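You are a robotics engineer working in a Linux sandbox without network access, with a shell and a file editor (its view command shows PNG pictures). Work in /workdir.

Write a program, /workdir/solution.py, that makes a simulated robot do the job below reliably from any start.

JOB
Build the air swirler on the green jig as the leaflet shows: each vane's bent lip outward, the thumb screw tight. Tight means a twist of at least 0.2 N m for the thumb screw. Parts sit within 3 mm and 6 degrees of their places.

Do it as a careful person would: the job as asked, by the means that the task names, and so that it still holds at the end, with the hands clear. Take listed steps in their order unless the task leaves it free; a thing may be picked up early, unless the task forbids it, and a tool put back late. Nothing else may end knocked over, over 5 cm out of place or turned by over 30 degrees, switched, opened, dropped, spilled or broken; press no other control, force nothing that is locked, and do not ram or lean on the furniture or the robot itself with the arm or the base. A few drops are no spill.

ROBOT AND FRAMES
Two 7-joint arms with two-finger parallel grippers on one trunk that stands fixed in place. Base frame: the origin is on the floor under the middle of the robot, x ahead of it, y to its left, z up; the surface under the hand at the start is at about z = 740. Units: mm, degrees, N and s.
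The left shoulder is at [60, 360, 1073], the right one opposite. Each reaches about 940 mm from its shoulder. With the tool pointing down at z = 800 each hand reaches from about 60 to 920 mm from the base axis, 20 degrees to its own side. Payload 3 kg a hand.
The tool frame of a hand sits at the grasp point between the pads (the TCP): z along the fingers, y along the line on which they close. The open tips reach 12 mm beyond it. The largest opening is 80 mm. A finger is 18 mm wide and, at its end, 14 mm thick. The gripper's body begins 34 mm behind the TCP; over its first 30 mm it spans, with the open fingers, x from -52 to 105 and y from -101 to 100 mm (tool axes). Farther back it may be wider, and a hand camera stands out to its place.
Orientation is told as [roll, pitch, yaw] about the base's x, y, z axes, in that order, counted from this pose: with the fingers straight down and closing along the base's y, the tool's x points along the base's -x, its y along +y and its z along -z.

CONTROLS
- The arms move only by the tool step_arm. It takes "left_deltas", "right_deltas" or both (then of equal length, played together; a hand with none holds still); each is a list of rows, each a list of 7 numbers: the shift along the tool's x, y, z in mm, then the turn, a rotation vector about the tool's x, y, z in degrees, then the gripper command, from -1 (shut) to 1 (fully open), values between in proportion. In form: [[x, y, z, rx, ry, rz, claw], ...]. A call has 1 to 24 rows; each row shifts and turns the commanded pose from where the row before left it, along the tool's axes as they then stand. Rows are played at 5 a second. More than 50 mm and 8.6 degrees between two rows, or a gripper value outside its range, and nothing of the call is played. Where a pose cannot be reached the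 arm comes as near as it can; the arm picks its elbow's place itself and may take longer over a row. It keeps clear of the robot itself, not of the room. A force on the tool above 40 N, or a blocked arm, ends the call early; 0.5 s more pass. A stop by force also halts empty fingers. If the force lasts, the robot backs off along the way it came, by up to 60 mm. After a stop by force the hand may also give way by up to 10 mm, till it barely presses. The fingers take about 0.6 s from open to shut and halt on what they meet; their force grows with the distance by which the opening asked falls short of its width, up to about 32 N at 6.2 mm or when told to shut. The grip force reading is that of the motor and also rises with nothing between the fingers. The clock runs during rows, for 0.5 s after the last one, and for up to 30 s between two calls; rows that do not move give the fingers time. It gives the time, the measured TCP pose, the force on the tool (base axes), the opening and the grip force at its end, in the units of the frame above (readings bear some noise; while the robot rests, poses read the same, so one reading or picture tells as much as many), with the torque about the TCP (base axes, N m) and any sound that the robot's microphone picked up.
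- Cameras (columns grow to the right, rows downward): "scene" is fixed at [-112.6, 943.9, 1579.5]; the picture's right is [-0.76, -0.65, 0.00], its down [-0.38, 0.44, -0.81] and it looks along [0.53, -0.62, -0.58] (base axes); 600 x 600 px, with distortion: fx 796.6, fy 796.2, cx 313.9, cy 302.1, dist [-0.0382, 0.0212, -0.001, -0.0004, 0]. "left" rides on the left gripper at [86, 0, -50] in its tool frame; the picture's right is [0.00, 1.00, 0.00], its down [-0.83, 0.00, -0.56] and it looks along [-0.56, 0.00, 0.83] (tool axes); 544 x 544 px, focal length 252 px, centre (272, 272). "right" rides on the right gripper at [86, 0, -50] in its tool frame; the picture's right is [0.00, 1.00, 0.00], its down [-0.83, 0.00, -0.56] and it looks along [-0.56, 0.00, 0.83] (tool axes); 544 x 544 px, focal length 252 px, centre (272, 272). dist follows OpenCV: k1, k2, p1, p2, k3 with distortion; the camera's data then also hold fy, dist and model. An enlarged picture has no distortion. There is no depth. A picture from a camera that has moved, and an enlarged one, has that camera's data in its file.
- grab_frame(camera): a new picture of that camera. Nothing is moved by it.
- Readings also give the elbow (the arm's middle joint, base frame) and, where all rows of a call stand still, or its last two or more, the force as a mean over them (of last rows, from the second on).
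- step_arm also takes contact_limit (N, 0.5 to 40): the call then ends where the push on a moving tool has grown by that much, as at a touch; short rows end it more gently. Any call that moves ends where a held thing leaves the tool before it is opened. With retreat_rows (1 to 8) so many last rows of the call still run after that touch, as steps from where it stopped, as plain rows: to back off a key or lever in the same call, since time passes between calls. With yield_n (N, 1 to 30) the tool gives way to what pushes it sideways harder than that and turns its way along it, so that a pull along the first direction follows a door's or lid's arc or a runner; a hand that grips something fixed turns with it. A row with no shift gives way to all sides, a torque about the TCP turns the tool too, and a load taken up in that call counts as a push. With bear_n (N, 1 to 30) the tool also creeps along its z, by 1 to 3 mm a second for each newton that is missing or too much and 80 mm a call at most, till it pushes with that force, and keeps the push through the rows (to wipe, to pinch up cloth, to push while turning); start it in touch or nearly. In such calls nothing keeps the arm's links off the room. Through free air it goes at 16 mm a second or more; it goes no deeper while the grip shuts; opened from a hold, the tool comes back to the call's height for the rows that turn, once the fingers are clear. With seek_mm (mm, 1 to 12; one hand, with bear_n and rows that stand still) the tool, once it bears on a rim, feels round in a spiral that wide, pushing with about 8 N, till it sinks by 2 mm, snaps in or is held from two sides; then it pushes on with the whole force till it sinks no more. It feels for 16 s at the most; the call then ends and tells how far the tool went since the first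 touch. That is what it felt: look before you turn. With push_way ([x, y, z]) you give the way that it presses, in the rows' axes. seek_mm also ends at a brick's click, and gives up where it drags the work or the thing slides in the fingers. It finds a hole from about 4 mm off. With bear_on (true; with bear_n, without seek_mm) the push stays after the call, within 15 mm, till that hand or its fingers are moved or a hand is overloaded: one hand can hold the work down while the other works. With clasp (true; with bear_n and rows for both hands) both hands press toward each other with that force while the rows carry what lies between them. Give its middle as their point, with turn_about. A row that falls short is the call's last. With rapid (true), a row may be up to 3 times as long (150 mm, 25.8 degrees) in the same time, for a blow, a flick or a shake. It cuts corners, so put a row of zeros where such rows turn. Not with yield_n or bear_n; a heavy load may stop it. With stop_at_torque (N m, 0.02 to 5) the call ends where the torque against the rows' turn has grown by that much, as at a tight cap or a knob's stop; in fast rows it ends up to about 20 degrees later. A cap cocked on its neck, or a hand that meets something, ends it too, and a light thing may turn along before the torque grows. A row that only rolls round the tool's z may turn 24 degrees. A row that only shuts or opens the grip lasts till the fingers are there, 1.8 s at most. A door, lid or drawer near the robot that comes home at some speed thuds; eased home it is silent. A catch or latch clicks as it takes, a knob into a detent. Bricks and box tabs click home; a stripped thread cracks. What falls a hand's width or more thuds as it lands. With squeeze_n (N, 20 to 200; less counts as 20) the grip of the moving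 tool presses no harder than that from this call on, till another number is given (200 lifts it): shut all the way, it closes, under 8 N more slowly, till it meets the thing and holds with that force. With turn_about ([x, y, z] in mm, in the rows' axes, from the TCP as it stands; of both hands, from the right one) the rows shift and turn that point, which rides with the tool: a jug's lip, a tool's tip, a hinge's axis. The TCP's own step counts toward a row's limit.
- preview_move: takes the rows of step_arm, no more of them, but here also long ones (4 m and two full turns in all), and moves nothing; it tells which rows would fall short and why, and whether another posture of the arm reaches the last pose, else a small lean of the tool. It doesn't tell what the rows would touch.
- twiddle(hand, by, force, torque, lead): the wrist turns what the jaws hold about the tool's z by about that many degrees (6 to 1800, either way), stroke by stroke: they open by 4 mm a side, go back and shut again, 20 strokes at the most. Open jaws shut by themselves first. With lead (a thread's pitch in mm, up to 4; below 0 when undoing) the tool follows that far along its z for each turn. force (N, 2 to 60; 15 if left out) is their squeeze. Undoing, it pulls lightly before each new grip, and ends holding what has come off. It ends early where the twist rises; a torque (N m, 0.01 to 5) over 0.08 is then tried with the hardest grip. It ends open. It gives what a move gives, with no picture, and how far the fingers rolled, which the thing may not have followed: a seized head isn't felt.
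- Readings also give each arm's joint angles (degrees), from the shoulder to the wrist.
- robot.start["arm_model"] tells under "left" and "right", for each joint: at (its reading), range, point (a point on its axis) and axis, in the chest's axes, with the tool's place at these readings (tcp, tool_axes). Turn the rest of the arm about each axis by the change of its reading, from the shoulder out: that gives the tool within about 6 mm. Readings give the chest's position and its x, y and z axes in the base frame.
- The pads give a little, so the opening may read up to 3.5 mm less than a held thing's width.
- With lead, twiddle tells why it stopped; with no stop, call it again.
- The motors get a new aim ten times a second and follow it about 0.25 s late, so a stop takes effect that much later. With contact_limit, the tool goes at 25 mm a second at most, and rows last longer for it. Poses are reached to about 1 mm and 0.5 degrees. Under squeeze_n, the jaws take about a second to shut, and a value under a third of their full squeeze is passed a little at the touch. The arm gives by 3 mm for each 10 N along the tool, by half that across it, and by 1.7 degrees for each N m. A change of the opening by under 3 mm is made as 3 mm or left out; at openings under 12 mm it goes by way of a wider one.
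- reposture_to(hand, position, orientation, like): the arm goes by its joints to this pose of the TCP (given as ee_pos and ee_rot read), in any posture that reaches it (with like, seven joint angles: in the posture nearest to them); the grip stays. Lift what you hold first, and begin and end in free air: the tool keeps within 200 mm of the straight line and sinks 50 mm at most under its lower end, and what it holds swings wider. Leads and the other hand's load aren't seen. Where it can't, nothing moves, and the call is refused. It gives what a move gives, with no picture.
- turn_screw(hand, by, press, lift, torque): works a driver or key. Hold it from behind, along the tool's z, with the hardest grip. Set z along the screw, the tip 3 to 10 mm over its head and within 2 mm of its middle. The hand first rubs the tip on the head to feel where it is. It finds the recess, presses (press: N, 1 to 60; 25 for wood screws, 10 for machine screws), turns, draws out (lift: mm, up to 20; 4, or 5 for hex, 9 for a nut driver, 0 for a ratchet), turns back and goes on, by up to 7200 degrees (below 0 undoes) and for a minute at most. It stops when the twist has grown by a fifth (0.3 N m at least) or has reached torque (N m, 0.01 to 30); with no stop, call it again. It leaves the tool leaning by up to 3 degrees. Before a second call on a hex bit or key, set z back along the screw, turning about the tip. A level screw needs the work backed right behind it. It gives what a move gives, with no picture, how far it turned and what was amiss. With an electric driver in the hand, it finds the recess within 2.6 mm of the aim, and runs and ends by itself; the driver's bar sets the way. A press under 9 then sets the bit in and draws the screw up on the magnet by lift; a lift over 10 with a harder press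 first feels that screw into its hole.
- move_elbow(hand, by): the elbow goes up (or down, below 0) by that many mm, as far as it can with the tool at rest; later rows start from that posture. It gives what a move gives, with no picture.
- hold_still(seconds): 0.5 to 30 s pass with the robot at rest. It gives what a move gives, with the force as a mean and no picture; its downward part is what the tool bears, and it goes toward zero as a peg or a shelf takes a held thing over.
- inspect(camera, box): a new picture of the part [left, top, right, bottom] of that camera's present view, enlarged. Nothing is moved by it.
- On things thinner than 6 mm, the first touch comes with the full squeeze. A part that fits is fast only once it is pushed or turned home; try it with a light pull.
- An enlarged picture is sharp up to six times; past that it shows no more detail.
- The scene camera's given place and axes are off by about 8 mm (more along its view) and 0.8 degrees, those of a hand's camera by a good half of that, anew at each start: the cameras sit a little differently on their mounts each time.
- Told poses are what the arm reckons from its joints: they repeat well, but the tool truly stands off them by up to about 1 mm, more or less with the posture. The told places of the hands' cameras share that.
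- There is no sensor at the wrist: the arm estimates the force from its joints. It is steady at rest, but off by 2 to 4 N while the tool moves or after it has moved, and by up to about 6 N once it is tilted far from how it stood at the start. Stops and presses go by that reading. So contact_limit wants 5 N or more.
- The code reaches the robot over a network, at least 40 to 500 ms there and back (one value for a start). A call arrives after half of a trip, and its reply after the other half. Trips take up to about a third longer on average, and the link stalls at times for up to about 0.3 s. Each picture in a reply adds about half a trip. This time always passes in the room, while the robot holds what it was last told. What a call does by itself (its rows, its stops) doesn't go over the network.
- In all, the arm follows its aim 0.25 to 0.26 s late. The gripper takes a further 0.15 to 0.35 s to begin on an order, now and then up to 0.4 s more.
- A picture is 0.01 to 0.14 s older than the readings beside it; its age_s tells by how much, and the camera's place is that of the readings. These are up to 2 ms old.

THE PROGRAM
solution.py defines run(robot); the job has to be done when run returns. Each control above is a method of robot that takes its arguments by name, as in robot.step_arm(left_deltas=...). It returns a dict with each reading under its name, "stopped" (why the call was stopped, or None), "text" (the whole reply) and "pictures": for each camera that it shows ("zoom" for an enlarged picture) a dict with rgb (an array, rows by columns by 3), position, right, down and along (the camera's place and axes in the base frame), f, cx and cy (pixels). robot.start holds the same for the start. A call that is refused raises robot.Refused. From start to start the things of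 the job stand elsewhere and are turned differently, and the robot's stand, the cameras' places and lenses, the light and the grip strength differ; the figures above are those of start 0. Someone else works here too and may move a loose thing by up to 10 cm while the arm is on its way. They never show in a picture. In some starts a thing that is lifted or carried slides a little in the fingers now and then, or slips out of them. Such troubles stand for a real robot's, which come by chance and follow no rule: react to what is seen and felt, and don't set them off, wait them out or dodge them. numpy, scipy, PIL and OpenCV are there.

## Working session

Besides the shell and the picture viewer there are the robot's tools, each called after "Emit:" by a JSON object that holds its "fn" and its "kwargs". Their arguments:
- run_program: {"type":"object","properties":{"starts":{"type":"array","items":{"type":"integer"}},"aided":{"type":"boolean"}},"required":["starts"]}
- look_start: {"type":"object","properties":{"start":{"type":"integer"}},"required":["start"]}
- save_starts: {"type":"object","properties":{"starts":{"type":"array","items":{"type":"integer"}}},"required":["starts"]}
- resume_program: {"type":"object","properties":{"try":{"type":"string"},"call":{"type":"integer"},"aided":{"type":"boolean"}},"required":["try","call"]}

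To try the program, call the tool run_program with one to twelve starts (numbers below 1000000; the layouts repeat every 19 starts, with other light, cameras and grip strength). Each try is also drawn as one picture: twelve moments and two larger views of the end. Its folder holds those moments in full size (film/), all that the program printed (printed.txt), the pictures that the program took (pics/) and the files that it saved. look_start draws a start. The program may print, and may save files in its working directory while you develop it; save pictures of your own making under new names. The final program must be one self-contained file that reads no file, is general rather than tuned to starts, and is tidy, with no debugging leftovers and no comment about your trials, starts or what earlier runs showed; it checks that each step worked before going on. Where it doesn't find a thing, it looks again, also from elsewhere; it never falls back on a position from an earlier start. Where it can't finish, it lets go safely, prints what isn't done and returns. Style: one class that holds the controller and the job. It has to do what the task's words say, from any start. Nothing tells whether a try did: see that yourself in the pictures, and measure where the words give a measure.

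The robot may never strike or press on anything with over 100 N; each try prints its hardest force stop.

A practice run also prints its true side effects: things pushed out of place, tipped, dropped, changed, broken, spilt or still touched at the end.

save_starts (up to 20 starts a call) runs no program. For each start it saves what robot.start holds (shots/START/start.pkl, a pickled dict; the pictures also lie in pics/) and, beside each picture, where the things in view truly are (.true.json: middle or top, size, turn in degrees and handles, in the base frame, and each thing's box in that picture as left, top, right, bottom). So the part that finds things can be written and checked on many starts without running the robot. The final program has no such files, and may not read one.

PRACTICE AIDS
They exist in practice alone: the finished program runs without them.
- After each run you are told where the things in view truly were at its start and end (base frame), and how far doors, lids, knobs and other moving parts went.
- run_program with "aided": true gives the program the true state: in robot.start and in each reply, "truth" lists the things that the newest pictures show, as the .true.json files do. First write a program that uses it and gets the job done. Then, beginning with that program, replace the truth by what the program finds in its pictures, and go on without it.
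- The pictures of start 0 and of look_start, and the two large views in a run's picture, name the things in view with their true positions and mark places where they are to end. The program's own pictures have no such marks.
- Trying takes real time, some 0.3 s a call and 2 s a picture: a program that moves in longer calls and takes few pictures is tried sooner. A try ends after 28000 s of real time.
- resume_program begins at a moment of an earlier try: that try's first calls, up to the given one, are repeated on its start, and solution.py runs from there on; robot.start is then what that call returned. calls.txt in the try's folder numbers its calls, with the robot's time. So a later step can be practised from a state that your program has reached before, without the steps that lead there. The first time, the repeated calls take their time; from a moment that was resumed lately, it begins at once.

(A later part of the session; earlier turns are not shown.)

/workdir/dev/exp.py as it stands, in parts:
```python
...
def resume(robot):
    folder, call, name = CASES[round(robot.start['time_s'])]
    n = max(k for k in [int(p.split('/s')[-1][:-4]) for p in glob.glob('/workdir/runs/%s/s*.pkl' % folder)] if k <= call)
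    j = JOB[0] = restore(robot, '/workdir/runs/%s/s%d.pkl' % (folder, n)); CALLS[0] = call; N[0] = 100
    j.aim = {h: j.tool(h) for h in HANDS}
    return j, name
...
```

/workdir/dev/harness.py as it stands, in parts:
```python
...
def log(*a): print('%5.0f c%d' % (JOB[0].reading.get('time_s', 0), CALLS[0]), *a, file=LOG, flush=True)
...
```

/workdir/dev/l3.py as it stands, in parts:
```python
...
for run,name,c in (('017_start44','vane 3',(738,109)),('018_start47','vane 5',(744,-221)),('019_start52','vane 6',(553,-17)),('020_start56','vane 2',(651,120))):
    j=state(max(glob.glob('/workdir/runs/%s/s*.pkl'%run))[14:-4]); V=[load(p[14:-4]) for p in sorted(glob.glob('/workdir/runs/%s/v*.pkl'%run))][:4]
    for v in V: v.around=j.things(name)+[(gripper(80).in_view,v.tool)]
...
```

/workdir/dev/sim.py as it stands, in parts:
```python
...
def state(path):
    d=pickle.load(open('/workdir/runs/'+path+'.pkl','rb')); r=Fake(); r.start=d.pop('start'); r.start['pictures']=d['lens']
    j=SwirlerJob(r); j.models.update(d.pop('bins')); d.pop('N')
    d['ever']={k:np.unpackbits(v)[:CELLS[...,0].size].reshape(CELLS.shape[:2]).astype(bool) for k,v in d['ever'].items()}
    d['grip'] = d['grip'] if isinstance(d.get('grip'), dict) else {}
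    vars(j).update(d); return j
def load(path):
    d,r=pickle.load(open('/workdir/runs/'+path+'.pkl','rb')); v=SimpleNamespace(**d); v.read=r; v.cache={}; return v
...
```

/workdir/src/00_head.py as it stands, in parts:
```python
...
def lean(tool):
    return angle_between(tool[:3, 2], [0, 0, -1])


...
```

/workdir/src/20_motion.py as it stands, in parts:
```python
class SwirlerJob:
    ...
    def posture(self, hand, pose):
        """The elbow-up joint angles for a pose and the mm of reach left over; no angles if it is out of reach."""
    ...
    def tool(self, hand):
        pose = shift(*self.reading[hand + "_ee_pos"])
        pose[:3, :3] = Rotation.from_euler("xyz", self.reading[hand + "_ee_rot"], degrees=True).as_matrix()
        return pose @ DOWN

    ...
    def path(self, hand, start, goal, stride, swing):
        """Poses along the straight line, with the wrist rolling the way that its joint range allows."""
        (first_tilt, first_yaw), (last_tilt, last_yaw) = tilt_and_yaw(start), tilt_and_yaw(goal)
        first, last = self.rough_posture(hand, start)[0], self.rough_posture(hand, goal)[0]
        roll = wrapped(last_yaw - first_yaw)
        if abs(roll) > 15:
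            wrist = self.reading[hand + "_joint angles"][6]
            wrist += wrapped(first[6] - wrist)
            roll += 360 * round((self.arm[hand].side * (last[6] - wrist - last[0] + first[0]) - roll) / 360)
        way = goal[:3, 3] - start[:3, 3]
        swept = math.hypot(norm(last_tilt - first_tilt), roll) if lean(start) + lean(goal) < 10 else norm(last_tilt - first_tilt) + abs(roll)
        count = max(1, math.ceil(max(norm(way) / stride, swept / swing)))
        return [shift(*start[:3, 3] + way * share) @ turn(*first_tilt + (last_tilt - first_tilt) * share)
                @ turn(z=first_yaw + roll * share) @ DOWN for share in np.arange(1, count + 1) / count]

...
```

Emit:
{"fn": "run_program", "kwargs": {"starts": [57,58,59,60,61,62,63,64,65,66]}}

```text
start 57: the program ran to its end; ended at 402 s after 249 calls; force stops 0; side effects: none; picture: runs/024_start57/film.png
truly, at the start (base frame, mm): back plate middle [502.0, 135.0, 773.0], turned 143.0 degrees; swirl vane middle [482.0, -109.0, 769.0], turned 25.0 degrees; swirl vane middle [497.0, -141.0, 769.0], turned 25.0 degrees; swirl vane middle [513.0, -174.0, 769.0], turned 25.0 degrees; swirl vane middle [528.0, -206.0, 769.0], turned 25.0 degrees; swirl vane middle [543.0, -239.0, 769.0], turned 25.0 degrees; swirl vane middle [559.0, -271.0, 769.0], turned 25.0 degrees; shroud plate middle [577.0, 441.0, 747.0], turned 116.0 degrees; flame cone middle [773.0, -108.0, 750.0], turned -2.0 degrees; thumb screw middle [793.0, 106.0, 754.0], turned -111.0 degrees; vane comb middle [518.0, -194.0, 745.0], turned -65.0 degrees; screw block middle [720.0, -250.0, 754.0], turned -90.0 degrees; swirler leaflet middle [941.0, 87.0, 873.0], turned -86.0 degrees
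truly, at the end (base frame, mm): back plate middle [650.0, 20.0, 785.0], turned 150.0 degrees; swirl vane middle [482.0, -109.0, 769.0], turned 25.0 degrees; swirl vane middle [497.0, -141.0, 769.0], turned 25.0 degrees; swirl vane middle [513.0, -174.0, 769.0], turned 25.0 degrees; swirl vane middle [521.0, -51.0, 744.0], turned -102.0 degrees; swirl vane middle [543.0, -239.0, 769.0], turned 25.0 degrees; swirl vane middle [559.0, -271.0, 769.0], turned 25.0 degrees; shroud plate middle [577.0, 441.0, 747.0], turned 116.0 degrees; flame cone middle [773.0, -108.0, 750.0], turned -2.0 degrees; thumb screw middle [793.0, 106.0, 754.0], turned -111.0 degrees; vane comb middle [518.0, -194.0, 745.0], turned -65.0 degrees
Not done: vane 1, vane 2, vane 3, vane 4, vane 5, vane 6, shroud plate, flame cone, thumb screw, tightening - the left hand did not get where it should
END 402.0

start 58: the program ran to its end; ended at 671 s after 305 calls; force stops 0; side effects: none; picture: runs/024_start58/film.png
truly, at the start (base frame, mm): back plate middle [687.0, 299.0, 773.0], turned -76.0 degrees; swirl vane middle [548.0, -4.0, 769.0], turned -36.0 degrees; swirl vane middle [527.0, -33.0, 769.0], turned -36.0 degrees; swirl vane middle [506.0, -62.0, 769.0], turned -36.0 degrees; swirl vane middle [485.0, -91.0, 769.0], turned -36.0 degrees; swirl vane middle [464.0, -121.0, 769.0], turned -36.0 degrees; swirl vane middle [443.0, -150.0, 769.0], turned -36.0 degrees; shroud plate middle [702.0, 492.0, 747.0], turned -121.0 degrees; flame cone middle [761.0, -223.0, 750.0], turned 27.0 degrees; thumb screw middle [676.0, -84.0, 754.0], turned -96.0 degrees; screw block middle [720.0, -150.0, 754.0], turned -90.0 degrees; vane comb middle [491.0, -77.0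, 745.0], turned -126.0 degrees; parts bin middle [940.0, -350.0, 800.0], turned -94.0 degrees
truly, at the end (base frame, mm): back plate middle [650.0, 120.0, 785.0], turned -90.0 degrees; swirl vane middle [691.0, 116.0, 781.0], turned 40.0 degrees; swirl vane middle [609.0, 124.0, 781.0], turned -139.0 degrees; swirl vane middle [667.0, 82.0, 781.0], turned -21.0 degrees; swirl vane middle [626.0, 86.0, 781.0], turned -80.0 degrees; swirl vane middle [674.0, 153.0, 781.0], turned 100.0 degrees; swirl vane middle [633.0, 157.0, 781.0], turned 160.0 degrees; shroud plate middle [650.0, 119.0, 806.0], turned -151.0 degrees; flame cone middle [650.0, 120.0, 824.0], turned 68.0 degrees; thumb screw middle [650.0, 120.0, 826.0], turned 80.0 degrees
END 670.6

start 59: the program ran to its end; ended at 2012 s after 1089 calls; force stops 0; side effects: none; picture: runs/024_start59/film.png
truly, at the start (base frame, mm): back plate middle [477.0, 223.0, 773.0], turned -94.0 degrees; swirl vane middle [622.0, -71.0, 769.0], turned 0.0 degrees; swirl vane middle [622.0, -107.0, 769.0], turned 0.0 degrees; swirl vane middle [622.0, -143.0, 769.0], turned 0.0 degrees; swirl vane middle [622.0, -179.0, 769.0], turned 0.0 degrees; swirl vane middle [622.0, -215.0, 769.0], turned 0.0 degrees; swirl vane middle [622.0, -251.0, 769.0], turned 0.0 degrees; shroud plate middle [671.0, 460.0, 747.0], turned 146.0 degrees; flame cone middle [537.0, 25.0, 750.0], turned 60.0 degrees; thumb screw middle [785.0, -270.0, 754.0], turned -139.0 degrees; vane comb middle [618.0, -163.0, 745.0], turned -90.0 degrees; screw block middle [770.0, -200.0, 754.0], turned -90.0 degrees
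truly, at the end (base frame, mm): back plate middle [700.0, 70.0, 785.0], turned -90.0 degrees; swirl vane middle [658.0, 74.0, 781.0], turned -140.0 degrees; swirl vane middle [634.0, -160.0, 762.0], turned 41.0 degrees; swirl vane middle [741.0, 67.0, 781.0], turned 39.0 degrees; swirl vane middle [624.0, -184.0, 770.0], turned 0.0 degrees; swirl vane middle [622.0, -215.0, 769.0], turned 0.0 degrees; swirl vane middle [622.0, -251.0, 769.0], turned 0.0 degrees; shroud plate middle [671.0, 460.0, 747.0], turned 146.0 degrees; flame cone middle [537.0, 25.0, 750.0], turned 60.0 degrees; thumb screw middle [785.0, -270.0, 754.0], turned -139.0 degrees
Not done: vane 2, vane 4, vane 5, vane 6, shroud plate, flame cone, thumb screw, tightening - the left hand did not get where it should
END 2011.8

start 60: the program ran to its end; ended at 3259 s after 1836 calls; force stops 15, the hardest at 62 N; side effects: none; picture: runs/024_start60/film.png
truly, at the start (base frame, mm): back plate middle [744.0, 212.0, 773.0], turned -78.0 degrees; swirl vane middle [653.0, -132.0, 769.0], turned 16.0 degrees; swirl vane middle [663.0, -167.0, 769.0], turned 16.0 degrees; swirl vane middle [673.0, -202.0, 769.0], turned 16.0 degrees; swirl vane middle [683.0, -236.0, 769.0], turned 16.0 degrees; swirl vane middle [693.0, -271.0, 769.0], turned 16.0 degrees; swirl vane middle [703.0, -305.0, 769.0], turned 16.0 degrees; shroud plate middle [781.0, 438.0, 747.0], turned 48.0 degrees; flame cone middle [610.0, 64.0, 750.0], turned 116.0 degrees; thumb screw middle [676.0, -56.0, 754.0], turned 92.0 degrees; vane comb middle [675.0, -223.0, 745.0], turned -74.0 degrees; screw block middle [820.0, -250.0, 754.0], turned -90.0 degrees
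truly, at the end (base frame, mm): back plate middle [750.0, 20.0, 785.0], turned -90.0 degrees; swirl vane middle [774.0, 53.0, 781.0], turned 101.0 degrees; swirl vane middle [726.0, -13.0, 781.0], turned -80.0 degrees; swirl vane middle [709.0, 24.0, 781.0], turned -140.0 degrees; swirl vane middle [767.0, -17.0, 781.0], turned -20.0 degrees; swirl vane middle [732.0, 58.0, 781.0], turned 162.0 degrees; swirl vane middle [791.0, 16.0, 781.0], turned 40.0 degrees; shroud plate middle [750.0, 19.0, 806.0], turned 30.0 degrees; flame cone middle [750.0, 20.0, 824.0], turned 99.0 degrees; thumb screw middle [664.0, -50.0, 750.0], turned 172.0 degrees
Not done: flame cone, thumb screw, tightening - the right hand did not get where it should
END 3259.1

start 61: the program ran to its end; ended at 1411 s after 832 calls; force stops 0; side effects: none; picture: runs/024_start61/film.png
truly, at the start (base frame, mm): back plate middle [594.0, 153.0, 773.0], turned 92.0 degrees; swirl vane middle [725.0, -65.0, 769.0], turned -8.0 degrees; swirl vane middle [720.0, -100.0, 769.0], turned -8.0 degrees; swirl vane middle [715.0, -136.0, 769.0], turned -8.0 degrees; swirl vane middle [710.0, -172.0, 769.0], turned -8.0 degrees; swirl vane middle [705.0, -207.0, 769.0], turned -8.0 degrees; swirl vane middle [699.0, -243.0, 769.0], turned -8.0 degrees; shroud plate middle [829.0, 415.0, 747.0], turned -124.0 degrees; flame cone middle [833.0, 243.0, 750.0], turned -128.0 degrees; thumb screw middle [910.0, -128.0, 754.0], turned -30.0 degrees; vane comb middle [708.0, -156.0, 745.0], turned -98.0 degrees; screw block middle [870.0, -200.0, 754.0], turned -90.0 degrees
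truly, at the end (base frame, mm): back plate middle [800.0, 70.0, 785.0], turned 90.0 degrees; swirl vane middle [824.0, 104.0, 781.0], turned 101.0 degrees; swirl vane middle [842.0, 66.0, 781.0], turned 40.0 degrees; swirl vane middle [818.0, 32.0, 781.0], turned -20.0 degrees; swirl vane middle [710.0, -172.0, 769.0], turned -8.0 degrees; swirl vane middle [674.0, 13.0, 742.0], turned -49.0 degrees; swirl vane middle [776.0, 36.0, 781.0], turned -79.0 degrees; shroud plate middle [829.0, 415.0, 747.0], turned -124.0 degrees; flame cone middle [833.0, 243.0, 750.0], turned -128.0 degrees; thumb screw middle [910.0, -128.0, 754.0], turned -30.0 degrees
Not done: vane 4, vane 5, shroud plate, flame cone, thumb screw, tightening - the left hand did not get where it should
END 1411.2

start 62: the program ran to its end; ended at 1150 s after 614 calls; force stops 0; side effects: none; picture: runs/024_start62/film.png
truly, at the start (base frame, mm): back plate middle [651.0, 219.0, 773.0], turned 165.0 degrees; swirl vane middle [592.0, -103.0, 769.0], turned 0.0 degrees; swirl vane middle [592.0, -139.0, 769.0], turned 0.0 degrees; swirl vane middle [592.0, -175.0, 769.0], turned 0.0 degrees; swirl vane middle [592.0, -211.0, 769.0], turned 0.0 degrees; swirl vane middle [592.0, -247.0, 769.0], turned 0.0 degrees; swirl vane middle [592.0, -283.0, 769.0], turned 0.0 degrees; shroud plate middle [592.0, 454.0, 747.0], turned 116.0 degrees; flame cone middle [430.0, 19.0, 750.0], turned -26.0 degrees; thumb screw middle [768.0, -294.0, 754.0], turned 139.0 degrees; vane comb middle [588.0, -196.0, 745.0], turned -90.0 degrees; screw block middle [670.0, -250.0, 754.0], turned -90.0 degrees; swirler leaflet middle [922.0, 48.0, 873.0], turned -92.0 degrees
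truly, at the end (base frame, mm): back plate middle [600.0, 20.0, 785.0], turned 150.0 degrees; swirl vane middle [559.0, 24.0, 781.0], turned -140.0 degrees; swirl vane middle [618.0, -17.0, 781.0], turned -20.0 degrees; swirl vane middle [592.0, -175.0, 769.0], turned 0.0 degrees; swirl vane middle [592.0, -211.0, 769.0], turned 0.0 degrees; swirl vane middle [586.0, -240.0, 771.0], turned 4.0 degrees; swirl vane middle [592.0, -104.0, 769.0], turned 0.0 degrees; shroud plate middle [592.0, 454.0, 747.0], turned 116.0 degrees; flame cone middle [430.0, 19.0, 750.0], turned -26.0 degrees; thumb screw middle [768.0, -294.0, 754.0], turned 139.0 degrees; vane comb middle [588.0, -196.0, 745.0], turned -90.0 degrees; screw block middle [670.0, -250.0, 754.0], turned -90.0 degrees
Not done: vane 3, vane 4, vane 5, vane 6, shroud plate, flame cone, thumb screw, tightening - the left hand did not get where it should
END 1150.1

start 63: the program ran to its end; ended at 501 s after 273 calls; force stops 0; side effects: none; picture: runs/024_start63/film.png
truly, at the start (base frame, mm): back plate middle [534.0, 49.0, 773.0], turned -143.0 degrees; swirl vane middle [685.0, -114.0, 769.0], turned -27.0 degrees; swirl vane middle [669.0, -147.0, 769.0], turned -27.0 degrees; swirl vane middle [653.0, -179.0, 769.0], turned -27.0 degrees; swirl vane middle [637.0, -211.0, 769.0], turned -27.0 degrees; swirl vane middle [621.0, -243.0, 769.0], turned -27.0 degrees; swirl vane middle [604.0, -275.0, 769.0], turned -27.0 degrees; shroud plate middle [671.0, 411.0, 747.0], turned -9.0 degrees; flame cone middle [872.0, -24.0, 750.0], turned -9.0 degrees; thumb screw middle [860.0, -127.0, 754.0], turned -177.0 degrees; vane comb middle [640.0, -196.0, 745.0], turned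 -117.0 degrees; screw block middle [820.0, -200.0, 754.0], turned -90.0 degrees
truly, at the end (base frame, mm): back plate middle [750.0, 70.0, 785.0], turned -150.0 degrees; swirl vane middle [792.0, 67.0, 781.0], turned 40.0 degrees; swirl vane middle [774.0, 104.0, 781.0], turned 101.0 degrees; swirl vane middle [733.0, 108.0, 781.0], turned 161.0 degrees; swirl vane middle [768.0, 33.0, 781.0], turned -20.0 degrees; swirl vane middle [710.0, 74.0, 781.0], turned -140.0 degrees; swirl vane middle [727.0, 36.0, 781.0], turned -80.0 degrees; shroud plate middle [751.0, 70.0, 806.0], turned -30.0 degrees; flame cone middle [872.0, -24.0, 750.0], turned -9.0 degrees; thumb screw middle [860.0, -127.0, 754.0], turned -177.0 degrees
Not done: flame cone, thumb screw, tightening - no hand can bring the flame cone to its seat
END 501.0

start 64: the program ran to its end; ended at 1300 s after 632 calls; force stops 0; side effects: none; picture: runs/024_start64/film.png
truly, at the start (base frame, mm): back plate middle [537.0, 78.0, 773.0], turned 106.0 degrees; swirl vane middle [636.0, -176.0, 769.0], turned 19.0 degrees; swirl vane middle [648.0, -210.0, 769.0], turned 19.0 degrees; swirl vane middle [660.0, -244.0, 769.0], turned 19.0 degrees; swirl vane middle [672.0, -278.0, 769.0], turned 19.0 degrees; swirl vane middle [684.0, -312.0, 769.0], turned 19.0 degrees; swirl vane middle [696.0, -346.0, 769.0], turned 19.0 degrees; shroud plate middle [734.0, 400.0, 747.0], turned -131.0 degrees; flame cone middle [836.0, 64.0, 750.0], turned 25.0 degrees; thumb screw middle [538.0, -268.0, 754.0], turned 106.0 degrees; vane comb middle [663.0, -265.0, 745.0], turned -71.0 degrees; screw block middle [770.0, -250.0, 754.0], turned -90.0 degrees; swirler leaflet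 middle [1009.0, 126.0, 873.0], turned -91.0 degrees
truly, at the end (base frame, mm): back plate middle [700.0, 20.0, 785.0], turned 90.0 degrees; swirl vane middle [659.0, 23.0, 781.0], turned -139.0 degrees; swirl vane middle [677.0, -14.0, 781.0], turned -79.0 degrees; swirl vane middle [682.0, 57.0, 781.0], turned 161.0 degrees; swirl vane middle [741.0, 17.0, 781.0], turned 40.0 degrees; swirl vane middle [718.0, -18.0, 781.0], turned -18.0 degrees; swirl vane middle [723.0, 54.0, 781.0], turned 101.0 degrees; shroud plate middle [700.0, 19.0, 806.0], turned -149.0 degrees; flame cone middle [700.0, 20.0, 824.0], turned 51.0 degrees; thumb screw middle [700.0, 20.0, 826.0], turned -140.0 degrees; vane comb middle [663.0, -265.0, 745.0], turned -71.0 degrees
END 1299.5

start 65: the program ran to its end; ended at 690 s after 340 calls; force stops 0; side effects: none; picture: runs/024_start65/film.png
truly, at the start (base frame, mm): back plate middle [625.0, 297.0, 773.0], turned -23.0 degrees; swirl vane middle [547.0, -88.0, 769.0], turned -35.0 degrees; swirl vane middle [526.0, -117.0, 769.0], turned -35.0 degrees; swirl vane middle [505.0, -147.0, 769.0], turned -35.0 degrees; swirl vane middle [484.0, -176.0, 769.0], turned -35.0 degrees; swirl vane middle [463.0, -206.0, 769.0], turned -35.0 degrees; swirl vane middle [443.0, -235.0, 769.0], turned -35.0 degrees; shroud plate middle [630.0, 548.0, 747.0], turned -51.0 degrees; flame cone middle [539.0, 57.0, 750.0], turned 8.0 degrees; thumb screw middle [675.0, -51.0, 754.0], turned -50.0 degrees; vane comb middle [490.0, -162.0, 745.0], turned -125.0 degrees; screw block middle [720.0, -200.0, 754.0], turned -90.0 degrees; swirler leaflet middle [908.0, 58.0, 873.0], turned -93.0 degrees
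truly, at the end (base frame, mm): back plate middle [650.0, 69.0, 785.0], turned -30.0 degrees; swirl vane middle [547.0, -88.0, 769.0], turned -35.0 degrees; swirl vane middle [526.0, -117.0, 769.0], turned -35.0 degrees; swirl vane middle [505.0, -147.0, 769.0], turned -35.0 degrees; swirl vane middle [484.0, -176.0, 769.0], turned -35.0 degrees; swirl vane middle [463.0, -205.0, 769.0], turned -35.0 degrees; swirl vane middle [425.0, -93.0, 744.0], turned -138.0 degrees; shroud plate middle [630.0, 548.0, 747.0], turned -51.0 degrees; flame cone middle [539.0, 57.0, 750.0], turned 8.0 degrees; thumb screw middle [675.0, -51.0, 754.0], turned -50.0 degrees; vane comb middle [490.0, -162.0, 745.0], turned -125.0 degrees
Not done: vane 1, vane 2, vane 3, vane 4, vane 5, vane 6, shroud plate, flame cone, thumb screw, tightening - the left hand did not get where it should
END 689.9

start 66: the program ran to its end; ended at 727 s after 343 calls; force stops 0; side effects: sw vane4 is still touched; picture: runs/024_start66/film.png
truly, at the start (base frame, mm): back plate middle [565.0, 100.0, 773.0], turned -61.0 degrees; swirl vane middle [737.0, -101.0, 769.0], turned 3.0 degrees; swirl vane middle [738.0, -137.0, 769.0], turned 3.0 degrees; swirl vane middle [740.0, -172.0, 769.0], turned 3.0 degrees; swirl vane middle [742.0, -208.0, 769.0], turned 3.0 degrees; swirl vane middle [743.0, -244.0, 769.0], turned 3.0 degrees; swirl vane middle [745.0, -280.0, 769.0], turned 3.0 degrees; shroud plate middle [738.0, 308.0, 747.0], turned 99.0 degrees; flame cone middle [586.0, -310.0, 750.0], turned 74.0 degrees; thumb screw middle [660.0, -370.0, 754.0], turned -25.0 degrees; swirler leaflet middle [1001.0, 34.0, 873.0], turned -98.0 degrees; vane comb middle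 [737.0, -193.0, 745.0], turned -87.0 degrees
truly, at the end (base frame, mm): back plate middle [750.0, 20.0, 785.0], turned -90.0 degrees; swirl vane middle [773.0, 53.0, 781.0], turned 101.0 degrees; swirl vane middle [738.0, -137.0, 769.0], turned 3.0 degrees; swirl vane middle [740.0, -172.0, 769.0], turned 3.0 degrees; swirl vane middle [629.0, -76.0, 800.0], turned 118.0 degrees; swirl vane middle [791.0, 16.0, 781.0], turned 40.0 degrees; swirl vane middle [733.0, 58.0, 781.0], turned 160.0 degrees; shroud plate middle [738.0, 308.0, 747.0], turned 99.0 degrees; flame cone middle [586.0, -310.0, 750.0], turned 74.0 degrees; thumb screw middle [660.0, -370.0, 754.0], turned -25.0 degrees; vane comb middle [737.0, -193.0, 745.0], turned -87.0 degrees; screw block middle [820.0, -250.0, 754.0], turned -90.0 degrees; swirler leaflet middle [1001.0, 34.0, 873.0], turned -98.0 degrees
The hands could not be cleared: the left hand did not get where it should
Not done: vane 2, vane 3, vane 4, shroud plate, flame cone, thumb screw, tightening - the left hand did not get where it should
END 727.2
```

```bash
cd /workdir/runs; for s in 57 65 66; do echo "== $s"; grep -E "^ +[0-9]+ c" 024_start$s/log.txt | grep -E "DROPPED|SETBACK|call step_arm (None|stopped|blocked).*(reach|block|robot)|> (hand_over|lay|drag|make_room|show)" | cut -c1-330 | head -9; done
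```

```text
== 57
   76 c55 DROPPED back plate <532 112 821 h99 l0>
   76 c55 SETBACK the back plate slipped out of the fingers
  138 c84 DROPPED back plate <651 18 823 h105 l0>
  138 c84 SETBACK the back plate slipped out of the fingers
  226 c133 DROPPED vane 4 <561 -106 823 h111 l0>
  226 c133 SETBACK the vane 4 slipped out of the fingers
  283 c163 > hand_over right vane 4 grip<-2 0 33 h180 l0>
  321 c184 DROPPED vane 4 <500 -37 927 h147 l36>
  321 c184 SETBACK the vane 4 slipped out of the fingers
== 65
  122 c72 DROPPED vane 6 <599 40 863 h121 l0>
  122 c72 SETBACK the vane 6 slipped out of the fingers
  153 c90 > make_room vane 6
  153 c90 > drag vane 6
  242 c126 > lay left vane 6 <470 0 744 h-0 l90>
  281 c144 > hand_over right vane 6 grip<-2 0 33 h180 l0>
  318 c163 DROPPED vane 6 <448 -126 926 h158 l20>
  318 c163 SETBACK the vane 6 slipped out of the fingers
  375 c190 > lay left vane 6 <470 -30 742 h0 l90>
== 66
  116 c63 DROPPED back plate <752 18 822 h90 l0>
  145 c82 SETBACK the back plate would not go into its seat
  145 c82 > lay left back plate <560 -60 740 h-30 l0>
  393 c194 DROPPED vane 4 <760 -19 863 h160 l0>
  393 c194 SETBACK the vane 4 slipped out of the fingers
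  430 c212 > make_room vane 4
  430 c212 > drag vane 4
  526 c247 > hand_over right vane 4 grip<-3 0 32 h180 l24>
  568 c266 DROPPED vane 4 <664 -76 850 h-174 l25>
```

```bash
cd /workdir/runs; for s in 57 66; do echo "== $s"; grep -E "^ +[0-9]+ c" 024_start$s/log.txt | grep -B8 -A3 -m1 "did not get" | cut -c1-420; done; echo; grep -E "^ +[0-9]+ c" 024_start66/log.txt | sed -n '/c63 DROPPED/,/c82 SETBACK/p' | cut -c1-200 | head -30
```

```text
== 57
  321 c184 > lose vane 4
  321 c184 ! seat RuntimeError('the vane 4 slipped out of the fingers')
  321 c184 ! bring RuntimeError('the vane 4 slipped out of the fingers')
  321 c184 SETBACK the vane 4 slipped out of the fingers
  321 c184 > locate vane 4
  332 c192   call step_arm None | left hand out of reach, approached as far as the arm can: row 2 (row 2: joint 1 at its end (1 is at the shoulder); short by 6.0 mm and 0.0 degrees)
  333 c193   call step_arm None | left hand out of reach, approached as far as the arm can: row 2 (row 2: joint 1 at its end (1 is at the shoulder); short by 41.0 mm and 0.0 degrees)
  334 c194   call step_arm None | left hand out of reach, approached as far as the arm can: row 2 (row 2: joint 1 at its end (1 is at the shoulder); short by 41.0 mm and 0.0 degrees)
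  334 c194 ! locate RuntimeError('the left hand did not get where it should')
  334 c194 SETBACK the left hand did not get where it should
  334 c194 > locate vane 4
  342 c201   call step_arm None | left hand out of reach, approached as far as the arm can: row 2 (row 2: joint 1 at its end (1 is at the shoulder); short by 6.0 mm and 0.0 degrees)
== 66
  666 c308   offset [-0.65  0.04  0.33]
  669 c309   eased [538.8 -19.4 918.6] F [-0.05  1.09  1.76] open 15.0
  671 c310   shut left 2.5
  684 c316   shut left 2.5
  684 c316 > seat left vane 4 comb <-90 0 11 h-90 l0>
  688 c317   call step_arm None | left hand out of reach, approached as far as the arm can: row 8 (row 8: joint 1, 2 at its end (1 is at the shoulder); short by 31.0 mm and 7.0 degrees)
  689 c318   call step_arm None | left hand out of reach, approached as far as the arm can: row 2 (row 2: joint 1, 2 at its end (1 is at the shoulder); short by 30.0 mm and 7.0 degrees)
  690 c319   call step_arm None | left hand out of reach, approached as far as the arm can: row 2 (row 2: joint 1, 2 at its end (1 is at the shoulder); short by 30.0 mm and 7.0 degrees)
  690 c319 ! seat RuntimeError('the left hand did not get where it should')
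  690 c319 ! bring RuntimeError('the left hand did not get where it should')
  690 c319 SETBACK the left hand did not get where it should
  690 c319 > set_aside left vane 4

  116 c63 DROPPED back plate <752 18 822 h90 l0>
  116 c64   fit v35 back plate q0.04 d -1.0 -0.3 0.2 0.8 0.3 -0.5 <752 17 783 h-31 l1>
  116 c64   fit v35 back plate q0.05 d 0.1 -0.1 -1.4 -1.4 0.2 -0.5 <753 17 777 h-31 l1>
  116 c64   fit v35 back plate q0.08 d 0.2 0.4 0.1 -0.8 0.3 0.1 <753 18 775 h-30 l1>
  116 c64   fit v35 back plate q0.04 d -0.3 -0.1 -0.3 -0.2 0.8 -0.4 <752 17 770 h-31 l1>
  116 c64   fit v35 back plate q0.18 d -0.1 0.5 -2.0 -0.4 2.2 4.2 <753 18 765 h-26 l2>
  116 c64   fit v35 back plate q0.09 d -0.8 1.7 -7.6 -3.4 -2.3 0.8 <753 19 775 h-29 l4>
  116 c64   fit v35 jig q0.94 d -1.9 2.7 0.1 0.0 0.0 0.0 <749 20 740 h-0 l0>
  116 c64 > lower left <749 20 792 h90 l0> 9.5 [-0.5  0.  39.7]
  119 c65   call step_arm stopped in row 2 (left hand): the force on the tool changed by as much as was asked; the c | 
  119 c65   offset [ 2.58 -3.18 29.38]
  119 c65   offset [ 2.58 -3.18 29.38]
  119 c65 < lower False cpu 0.0
  119 c65   offset [ 2.23 -3.09 29.38]
  123 c68   fit v36 back plate q0.04 d 0.3 0.4 1.2 -0.6 -0.6 -0.9 <751 20 784 h-31 l1>
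  123 c68   fit v36 back plate q0.05 d 0.4 0.5 -0.8 -0.8 -0.6 2.0 <751 20 778 h-28 l1>
  123 c68   fit v36 back plate q0.08 d -0.2 0.2 0.4 -1.0 0.7 -0.1 <750 20 775 h-30 l1>
  123 c68   fit v36 back plate q0.05 d -0.1 -0.3 0.8 -0.1 0.3 -0.8 <750 20 771 h-31 l0>
  123 c68   fit v36 back plate q0.35 d -0.6 1.0 -2.9 -0.1 0.0 0.0 <750 21 764 h-30 l0>
  123 c68   fit v36 back plate q0.10 d 2.0 -3.7 -9.4 1.3 -0.1 0.4 <750 16 773 h-30 l1>
  123 c68   fit v36 jig q0.98 d 0.4 -0.0 0.0 -0.0 0.0 0.0 <750 20 740 h-0 l0>
  123 c68 > lower left <750 21 792 h90 l0> 9.5 [-0.5  0.  39.7]
  126 c69   call step_arm stopped in row 2 (left hand): the force on the tool changed by as much as was asked; the c | 
  126 c69   offset [ 1.03 -0.19 29.33]
  126 c69   offset [ 1.03 -0.19 29.33]
  126 c69 < lower False cpu 0.0
  126 c69   offset [ 1.02 -0.14 29.33]
  129 c72   fit v37 back plate q0.03 d 0.1 0.3 -0.1 -0.6 0.1 -0.4 <751 20 781 h-30 l1>
  129 c72   fit v37 back plate q0.06 d -0.2 0.2 -0.0 -0.0 0.7 0.1 <750 20 777 h-30 l1>
  129 c72   fit v37 back plate q0.08 d -0.2 0.2 0.4 -0.4 0.6 0.2 <750 20 774 h-30 l1>
```

```bash
cd /workdir/dev; cat > m1.py <<'E'
from sim import *
import os
for run in ('024_start57','024_start66','024_start65','024_start60','024_start59','024_start61','024_start62'):
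    S=sorted(glob.glob('/workdir/runs/%s/s*.pkl'%run),key=lambda p:int(p.split('/s')[-1][:-4])); j=state(S[-1][14:-4])
    if run.endswith('57'): print(j.arm['left'].limits.T, j.arm['right'].limits.T)
    L=open('/workdir/runs/%s/log.txt'%run).read().split('\n'); k=[i for i,l in enumerate(L) if 'out of reach' in l]
    print(run,len(k)); 
    seen=set()
    for i in k:
        key=re.sub(r'[\d.]+ (mm|deg)|row \d+','',L[i][12:])
        if key not in seen: seen.add(key); print('   ',L[i][:12],L[i][34:200])
    V=sorted(glob.glob('/workdir/runs/%s/v*.pkl'%run))
    for p in V[-3:]:
        v=load(p[14:-4]); q=np.array(v.read['read'][v.hand+'_joint angles']); m=j.posture(v.hand,v.tool)[0]
        print('  ',p[-8:-4],v.hand,v.tool[:3,3].round(),round(lean(v.tool)),q.round(),None if m is None else m.round())
E
python3 m1.py
```

```text
[[-164.  -99. -164.    6. -164.  -33. -209.]
 [ 164.   99.  164.  174.  164.  179.  119.]] [[-164.  -99. -164.    6. -164.  -33. -209.]
 [ 164.   99.  164.  174.  164.  179.  119.]]
024_start57 21
      332 c192   left hand out of reach, approached as far as the arm can: row 2 (row 2: joint 1 at its end (1 is at the shoulder); short by 6.0 mm and 0.0 degrees)
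   v077 left [436. -48. 945.] 0 [153. -76. -86. 119. -76.  87.  92.] [ 47.  10.   0. 125.   0.  44.  47.]
   v078 left [505.  93. 945.] 0 [131. -79. -84. 126. -77.  88.  78.] [ 31.   5.   0. 132.   0.  42.  31.]
   v079 left [576. -47. 945.] 0 [160. -78. -90.  96. -78.  89.  75.] [ 38.  26.   0. 101.   0.  52.  38.]
024_start66 21
      688 c317   left hand out of reach, approached as far as the arm can: row 8 (row 8: joint 1, 2 at its end (1 is at the shoulder); short by 31.0 mm and 7.0 degrees)
   v089 right [636. -59. 828.] 12 [-104.  -54.  128.  102.   40.   48.   71.] [ 29.  37.   0. 104. -18.  41. 105.]
   v090 right [526. -45. 916.] 50 [-114.  -18.  138.  131.   89.   55. -108.] [  26.   14.    0.  131.   82.   44. -107.]
   v091 left [539.  37. 968.] 49 [ 130.  -41. -100.  135.   19.   18.    6.] [ 26.  10.   0. 129.  75.  45. -28.]
024_start65 21
      661 c319   left hand out of reach, approached as far as the arm can: row 2 (row 2: joint 1 at its end (1 is at the shoulder); short by 15.0 mm and 5.0 degrees)
   v087 right [540. -33. 829.] 0 [  1.  33.  33. 119. -30.  37. -46.] [ 34.  27.   0. 120.  -1.  33. -66.]
   v088 right [469. -15. 912.] 45 [-44.  42.  76. 145.  12.   4. -82.] [  35.   10.    0.  137.   85.   36. -129.]
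   v089 left [473.  62. 977.] 44 [114. -41. -88. 148.  -2.  15.  22.] [ 29.  -3.   0. 142.  70.  40. -27.]
024_start60 6
     1828 c1040   right hand out of reach, approached as far as the arm can: row 3 (row 3: the arm would meet the other arm; short by 32.0 mm and 0.0 degrees) stops so far: 3, the har
     3252 c1833   right hand out of reach, approached as far as the arm can: row 3 (row 3: the arm would meet the other arm; short by 19.0 mm and 0.0 degrees) stops so far: 15, the ha
   v672 left [500. -96. 948.] 0 [108.  78. -92. 101.  78.  90.   7.] [ 46.  22.   0. 107.  -0.  51.  46.]
   v673 left [ 428. -235.  948.] 0 [109.  79. -90.  84.  79.  91.  25.] [58. 34.  0. 89. -0. 58. 58.]
   v674 right [355. 276. 956.] 1 [ 37.  38.  36.  88. -24.  61.  78.] [65. 33.  0. 89.  1. 58. 64.]
024_start59 21
     1081 c598   left hand out of reach, approached as far as the arm can: row 2 (row 2: joint 1 at its end (1 is at the shoulder); short by 40.0 mm and 0.0 degrees)
     1553 c849   left hand out of reach, approached as far as the arm can: row 15 (row 15: the arm would meet the other arm; short by 29.0 mm and 0.0 degrees)
     1857 c1009   left hand out of reach, approached as far as the arm can: row 2 (row 2: joint 1 at its end (1 is at the shoulder); short by 39.0 mm and 0.0 degrees)
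     2006 c1086   left hand out of reach, approached as far as the arm can: row 15 (row 15: the arm would meet the other arm; short by 9.0 mm and 0.0 degrees)
   v382 right [ 812. -236.  944.] 0 [-134.  -81.   91.   61.   81.   93.  -15.] [ 9. 48.  0. 65. -0. 67. 10.]
   v383 right [742.  34. 942.] 0 [-122.  -82.   93.   46.   82.   94.   11.] [30. 56.  0. 51. -0. 73. 30.]
   v384 right [ 742. -226.  943.] 0 [-117.  -81.   89.   85.   81.   92.  -22.] [11. 33.  0. 90. -0. 57. 11.]
024_start61 52
      850 c485   left hand out of reach, approached as far as the arm can: row 7 (row 7: joint 1 at its end (1 is at the shoulder); short by 39.0 mm and 8.0 degrees)
      854 c488   left hand out of reach, approached as far as the arm can: row 4 (row 4: joint 1, 2 at its end (1 is at the shoulder); short by 3.0 mm and 5.0 degrees)
   v190 left [657. 139. 946.] 0 [139. -81. -87. 101. -81.  92.  60.] [ 20.  23.   0. 106.  -0.  51.  20.]
   v191 left [587.  -1. 945.] 0 [153. -82. -86. 100. -82.  92.  74.] [ 34.  23.   0. 106.  -0.  51.  35.]
   v192 left [657. 139. 945.] 0 [139. -83. -85. 101. -82.  93.  60.] [ 20.  23.   0. 106.  -0.  51.  20.]
024_start62 21
      431 c245   left hand out of reach, approached as far as the arm can: row 19 (row 19: the arm would meet the other arm; short by 15.0 mm and 0.0 degrees)
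   v245 right [620.  42. 943.] 0 [-96. -56. 113.  89.  54.  72.   8.] [36. 32.  0. 92. -0. 56. 36.]
   v246 right [690. -98. 944.] 0 [-108.  -56.  112.   91.   54.   71.   -5.] [23. 30.  0. 94. -0. 55. 23.]
   v247 right [ 619. -238.  944.] 0 [-98. -46. 102. 118.  52.  63. -21.] [ 12.  13.   0. 121.  -0.  45.  13.]
```

```bash
cd /workdir/dev; cat > m2.py <<'E'
from sim import *
for run in sys.argv[1:]:
    V=sorted(glob.glob('/workdir/runs/%s/v*.pkl'%run)); out={'left':[],'right':[]}
    for p in V[::3][:45]:
        v=load(p[14:-4]); q=np.array(v.read['read'][v.hand+'_joint angles']); out[v.hand].append('%d/%d'%(q[2],q[1]))
    print(run); [print('  ',h,' '.join(o)) for h,o in out.items()]
E
python3 m2.py 024_start58 024_start63 024_start64 016_start38 016_start45
```

```text
024_start58
   left -13/-13 -7/-13 -7/-13 -6/20 0/29 0/29 -8/30 -16/27 -4/32 -25/39 -21/35 -9/28 -10/31 61/46
   right -11/-13 -1/-13 7/-1 -21/49 -42/31 -42/37 -35/57 -16/54 -8/42
024_start63
   left -14/-13 -7/-13 -7/-13 -7/21 0/29 0/29 3/-2 -3/54 -53/65 -60/73 -46/63 -54/66 -55/61 -33/56
   right -6/-12 3/-13 8/31 7/29 4/21 7/43 70/32 48/62 53/69
024_start64
   left -13/-12 -6/-13 -6/-13 -6/20 0/29 4/-2 -19/7 -26/70
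   right -7/-12 2/-13 2/20 2/20 7/31 11/-1 15/49 8/41 15/41 15/59 -4/46 1/28 -1/17 -2/27 4/25 2/6 -1/14 132/-38 137/-35 115/-70 116/-67 104/-53 106/-55 114/-67 113/-65 105/-55 106/-56 113/-66 114/-68 103/-55 105/-56 113/-67 113/-65 105/-55 106/-57 113/-66 114/-68
016_start38
   left -16/-13 -9/-13 -9/-13 -9/20 -9/20 -4/29 0/-2 -12/37 -35/36 -9/36 -35/38 -114/-59 -19/26 44/40 18/35
   right -7/-12 2/20 11/-1 -5/39 -6/46 2/47 2/36
016_start45
   left -14/-13 -7/-13 -7/-13 -7/20 0/29 3/-2 -15/41 5/60
   right -6/-12 3/-13 8/31 14/55 39/33 37/32 0/30 1/28 1/27 2/26 -8/30 -12/44 14/46
```

```bash
cd /workdir/runs; for s in 59 60 61 62 63 64; do echo "== $s"; grep -E "^ +[0-9]+ c" 024_start$s/log.txt | grep -E "DROPPED|SETBACK|> (hand_over|lay|drag|show|unseat)" | cut -c1-70 | awk '{$2="";print}' | sed 's/SETBACK the/S/; s/slipped out of the fingers/slip/; s/grip<.*//; s/hand did not get where.*/stuck/' | head -44 | tr '\n' ';' | cut -c1-1700; echo; done
```

```text
== 59
168  DROPPED vane 2 <623 -88 876 h15 l0>;168  S vane 2 slip;223  > hand_over right vane 2 ;295  DROPPED vane 2 <671 65 872 h122 l0>;295  S vane 2 slip;350  > lay left vane 2 <530 -60 742 h0 l90>;386  > hand_over left vane 2 ;400  S vane 2 could not be handed over;400  > lay left vane 2 <500 -60 742 h0 l90>;466  > hand_over left vane 2 ;498  DROPPED vane 2 <613 -145 811 h180 l0>;498  S vane 2 slip;548  > hand_over right vane 2 ;621  DROPPED vane 2 <638 -53 821 h32 l0>;621  S vane 2 slip;682  > lay right vane 2 <530 -60 744 h-0 l90>;718  > hand_over right vane 2 ;751  DROPPED vane 2 <539 -55 910 h174 l39>;751  S vane 2 slip;814  > lay right vane 2 <530 -60 742 h0 l90>;849  > hand_over left vane 2 ;917  DROPPED vane 2 <621 -128 884 h12 l0>;917  S vane 2 slip;1083  S left stuck;1237  S left stuck;1407  S left stuck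;1555  S left stuck;1704  S left stuck;1859  S left stuck;2008  S left stuck;

== 60
252  DROPPED vane 2 <674 -111 833 h-31 l0>;252  S vane 2 slip;306  > lay right vane 2 <560 -30 744 h-0 l90>;310  DROPPED vane 2 <634 -46 805 h-22 l0>;310  S vane 2 slip;361  > hand_over right vane 2 ;375  S vane 2 could not be handed over;375  > lay right vane 2 <530 -30 744 h-0 l90>;439  > hand_over right vane 2 ;520  DROPPED vane 2 <711 30 834 h-140 l0>;520  S vane 2 slip;589  > lay right vane 2 <560 0 742 h0 l90>;590  S vane 2 slip;616  > drag vane 2;686  > hand_over right vane 2 ;689  DROPPED vane 2 <628 -23 912 h-62 l0>;689  S vane 2 slip;740  > hand_over right vane 2 ;755  S vane 2 could not be handed over;755  > lay right vane 2 <530 0 742 h180 l90>;760  DROPPED vane 2 <526 7 776 h-90 l2>;760  S vane 2 slip;810  > hand_over right vane 2 ;847  DROPPED vane 2 <642 -133 819 h22 l2>;847  S vane 2 slip;905  > hand_over right vane 2 ;980  S vane 2 slip;1037  > lay left vane 2 <560 -30 742 h0 l90>;1067  > hand_over left vane 2 ;1204  DROPPED shroud plate <755 105 855 h109 l0>;1204  S shroud plate slip;1233  > drag shroud plate;1332  DROPPED flame cone <749 20 858 h104 l0>;1332  S flame cone slip;1612  S right stuck;1830  S right stuck;2123  S right stuck;2399  S right stuck;2718  S right stuck;2999  S right stuck;3254  S right stuck;

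== 61
276  S vane 6 slip;339  > hand_over right vane 6 ;354  S vane 6 could not be handed over;354  > lay right vane 6 <530 0 742 h180 l90>;358  DROPPED vane 6 <525 7 776 h-90 l1>;358  S vane 6 slip;411  > hand_over right vane 6 ;555  S vane 5 slip;615  > hand_over right vane 5 ;648  DROPPED vane 5 <722 -67 812 h172 l8>;648  S vane 5 slip;705  > hand_over right vane 5 ;709  DROPPED vane 5 <614 -8 918 h-38 l19>;709  S vane 5 slip;764  > hand_over right vane 5 ;766  S vane 5 slip;819  > hand_over right vane 5 ;852  S left stuck;852  > lay left vane 5 <620 -60 747 h-99 l8>;856  S left stuck;856  > lay left vane 5 <620 -60 748 h-94 l6>;860  S left stuck;860  > lay left vane 5 <620 -60 748 h-91 l5>;920  > hand_over right vane 5 ;921  S vane 5 slip;967  > hand_over right vane 5 ;1000  S left stuck;1000  > lay left vane 5 <620 -60 747 h-99 l8>;1004  S left stuck;1004  > lay left vane 5 <620 -60 748 h-81 l6>;1066  > hand_over right vane 5 ;1100  S left stuck;1100  > lay left vane 5 <620 -60 748 h-99 l9>;1104  S left stuck;1104  > lay left vane 5 <620 -60 748 h-83 l6>;1107  DROPPED vane 5 <635 -58 812 h111 l8>;1107  S vane 5 slip;1160  > hand_over right vane 5 ;1195  S left stuck;1195  > lay left vane 5 <620 -60 747 h-99 l8>;1200  DROPPED vane 5 <657 -54 822 h134 l9>;1200  S left stuck;1200  > lay left vane 5 <620 -60 748 h-92 l6>;1204  S left stuck;

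== 62
182  DROPPED vane 6 <587 -154 882 h-119 l0>;182  S vane 6 slip;238  > hand_over right vane 6 ;311  DROPPED vane 5 <587 -250 882 h180 l0>;311  S vane 5 slip;433  S left stuck;557  S left stuck;676  S left stuck;794  S left stuck;910  S left stuck;1027  S left stuck;1145  S left stuck;

== 63
110  DROPPED vane 1 <725 -46 826 h180 l7>;110  S vane 1 slip;165  > hand_over right vane 1 ;442  > drag flame cone;442  SETBACK no hand can bring the flame cone to its seat;467  > drag flame cone;467  SETBACK no hand can bring the flame cone to its seat;467  > drag flame cone;467  SETBACK no hand can bring the flame cone to its seat;467  > drag flame cone;467  SETBACK no hand can bring the flame cone to its seat;467  > drag flame cone;467  SETBACK no hand can bring the flame cone to its seat;467  > drag flame cone;467  SETBACK no hand can bring the flame cone to its seat;467  > drag flame cone;467  SETBACK no hand can bring the flame cone to its seat;

== 64
243  S vane 4 slip;295  > lay right vane 4 <560 -90 742 h0 l90>;298  S vane 4 slip;348  > hand_over right vane 4 ;466  DROPPED vane 4 <708 -47 874 h-92 l0>;466  S vane 4 slip;493  > drag vane 4;540  > drag vane 4;588  > drag vane 4;636  > drag vane 4;683  > drag vane 4;729  > drag vane 4;812  > lay left vane 4 <560 -60 744 h-0 l90>;852  > hand_over right vane 4 ;1023  DROPPED flame cone <724 27 855 h85 l12>;1023  S flame cone slip;
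```

```bash
cd /workdir/runs; grep -E "^ +[0-9]+ c" 024_start60/log.txt | sed -n '/DROPPED flame/,$p' | grep -vE "offset" | cut -c1-170 | head -32; echo; grep -E "^ +[0-9]+ c" 024_start59/log.txt | sed -n '/c5[0-9][0-9] DROPPED/,$p' | grep best | head -6;  grep -E "^ +[0-9]+ c" 024_start62/log.txt | sed -n '/DROPPED vane 5/,$p' | grep best | head -6
```

```text
 1332 c755 DROPPED flame cone <749 20 858 h104 l0>
 1332 c755 > lose flame cone
 1332 c755 ! seat RuntimeError('the flame cone slipped out of the fingers')
 1332 c755 ! bring RuntimeError('the flame cone slipped out of the fingers')
 1332 c755 SETBACK the flame cone slipped out of the fingers
 1334 c756 > locate flame cone
 1345 c765   best v179 flame cone q0.18 [845.1  88.4 848.2] 835.0 91.3 847.5 -63.4 76.0 -87.1
 1357 c773   best v183 flame cone q0.20 [859.8  -1.3 831.7] 854.3 -1.3 822.6 -40.6 10.5 -146.3
 1369 c781   best v187 flame cone q0.36 [877.3 162.  838.3] 868.6 156.1 837.9 47.8 91.7 95.2
 1381 c789   best v191 flame cone q0.30 [902.6 184.7 843.9] 904.6 194.9 841.9 72.5 45.5 -72.0
 1400 c798   best v195 flame cone q0.29 [854.5  27.6 848.4] 856.0 38.0 847.9 86.7 -10.4 -2.4
 1416 c807   best v199 flame cone q0.05 [748.   20.3 849.5] 748.3 20.3 838.9 0.3 -1.5 -16.2
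 1432 c816   best v203 flame cone q0.07 [749.2  18.3 848.6] 748.9 17.9 838.1 -2.4 1.3 -16.2
 1449 c825   best v207 flame cone q0.22 [885.2 159.6 839.7] 886.2 162.0 850.0 102.1 -132.4 10.6
 1461 c833   best v211 flame cone q0.00 [749.3  19.8 848.4] 749.3 19.7 837.8 -0.2 -0.1 -16.2
 1478 c842   best v215 flame cone q0.36 [ 887.  -409.1  837.1] 891.0 -407.8 846.8 93.8 -126.8 -10.9
 1490 c850   best v219 flame cone q0.16 [ 887.5 -409.3  836.6] 892.1 -408.4 846.1 91.8 -125.2 -15.0
 1504 c858   best v223 flame cone q0.00 [749.3  19.8 848.4] 749.3 19.7 837.8 -0.2 -0.1 -16.2
 1516 c866   best v227 flame cone q0.00 [749.3  19.8 848.4] 749.3 19.7 837.8 -0.2 -0.1 -16.2
 1532 c875   best v231 flame cone q0.00 [749.3  19.8 848.4] 749.3 19.7 837.8 -0.2 -0.1 -16.2
 1551 c884   best v235 flame cone q0.00 [749.3  19.8 848.4] 749.3 19.7 837.8 -0.2 -0.1 -16.2
 1570 c893   best v239 flame cone q0.00 [749.3  19.8 848.4] 749.3 19.7 837.8 -0.2 -0.1 -16.2
 1585 c901   best v243 flame cone q0.21 [881.3 493.9 838.6] 870.8 493.8 838.5 68.8 69.0 69.6
 1597 c909   best v247 flame cone q0.00 [749.3  19.8 848.4] 749.3 19.7 837.8 -0.2 -0.1 -16.2
 1610 c915   call step_arm stopped in row 9 (right hand): the force on the tool passed its limit at 55 N (the reading | stops so far: 1, the hardest at 55 N
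 1611 c916   call step_arm stopped in row 3 (right hand): the force on the tool passed its limit at 44 N (the reading | stops so far: 2, the hardest at 55 N
 1612 c917   call step_arm stopped in row 3 (right hand): the force on the tool passed its limit at 54 N (the reading | stops so far: 3, the hardest at 55 N
 1612 c917 ! locate RuntimeError('the right hand did not get where it should')
 1612 c917 SETBACK the right hand did not get where it should
 1612 c917 > locate flame cone
 1626 c926   best v253 flame cone q0.18 [843.9  86.9 849.2] 833.7 89.8 848.6 -63.7 75.9 -86.4
 1638 c934   best v257 flame cone q0.19 [852.2  88.9 846.4] 851.8 90.8 836.0 3.6 12.7 -127.4

  937 c525   best v117 vane 2 q0.49 [ 632.9 -161.3  752.6] 642.6 -176.8 754.8 -81.3 -41.5 28.2
  952 c533   best v121 vane 2 q0.39 [ 632.8 -160.7  755.4] 647.6 -171.1 752.5 40.0 -102.3 -102.3
  968 c541   best v125 vane 2 q0.47 [ 633.3 -160.7  756.5] 618.1 -151.7 751.4 72.8 37.2 31.2
  982 c549   best v129 vane 2 q0.39 [ 632.6 -160.7  755.3] 647.7 -170.9 752.5 41.0 -101.5 -101.5
  998 c557   best v133 vane 2 q0.48 [ 633.5 -161.   755.4] 617.9 -151.6 752.5 84.5 36.5 36.6
 1012 c565   best v137 vane 2 q0.41 [ 632.6 -160.6  755.4] 647.6 -171.0 752.5 40.5 -101.9 -101.9
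  323 c194   best v52 vane 5 q0.36 [ 593.9 -232.7  755.3] 593.2 -214.5 752.5 89.8 -7.6 -7.6
  339 c202   best v56 vane 5 q0.34 [ 594.7 -229.3  755.3] 591.8 -211.3 752.5 90.0 -2.3 -2.3
  355 c210   best v60 vane 5 q0.36 [ 594.4 -233.1  755.4] 592.7 -215.0 752.5 89.9 -5.2 -5.2
  369 c218   best v64 vane 5 q0.35 [ 594.9 -229.4  755.3] 591.6 -211.5 752.5 90.0 -1.2 -1.2
  385 c226   best v68 vane 5 q0.35 [ 592.2 -231.3  755.3] 597.8 -214.0 752.5 87.8 -23.4 -23.4
  401 c234   best v72 vane 5 q0.29 [ 595.9 -228.1  752.6] 591.7 -245.9 754.8 -89.8 -7.1 -7.0
```

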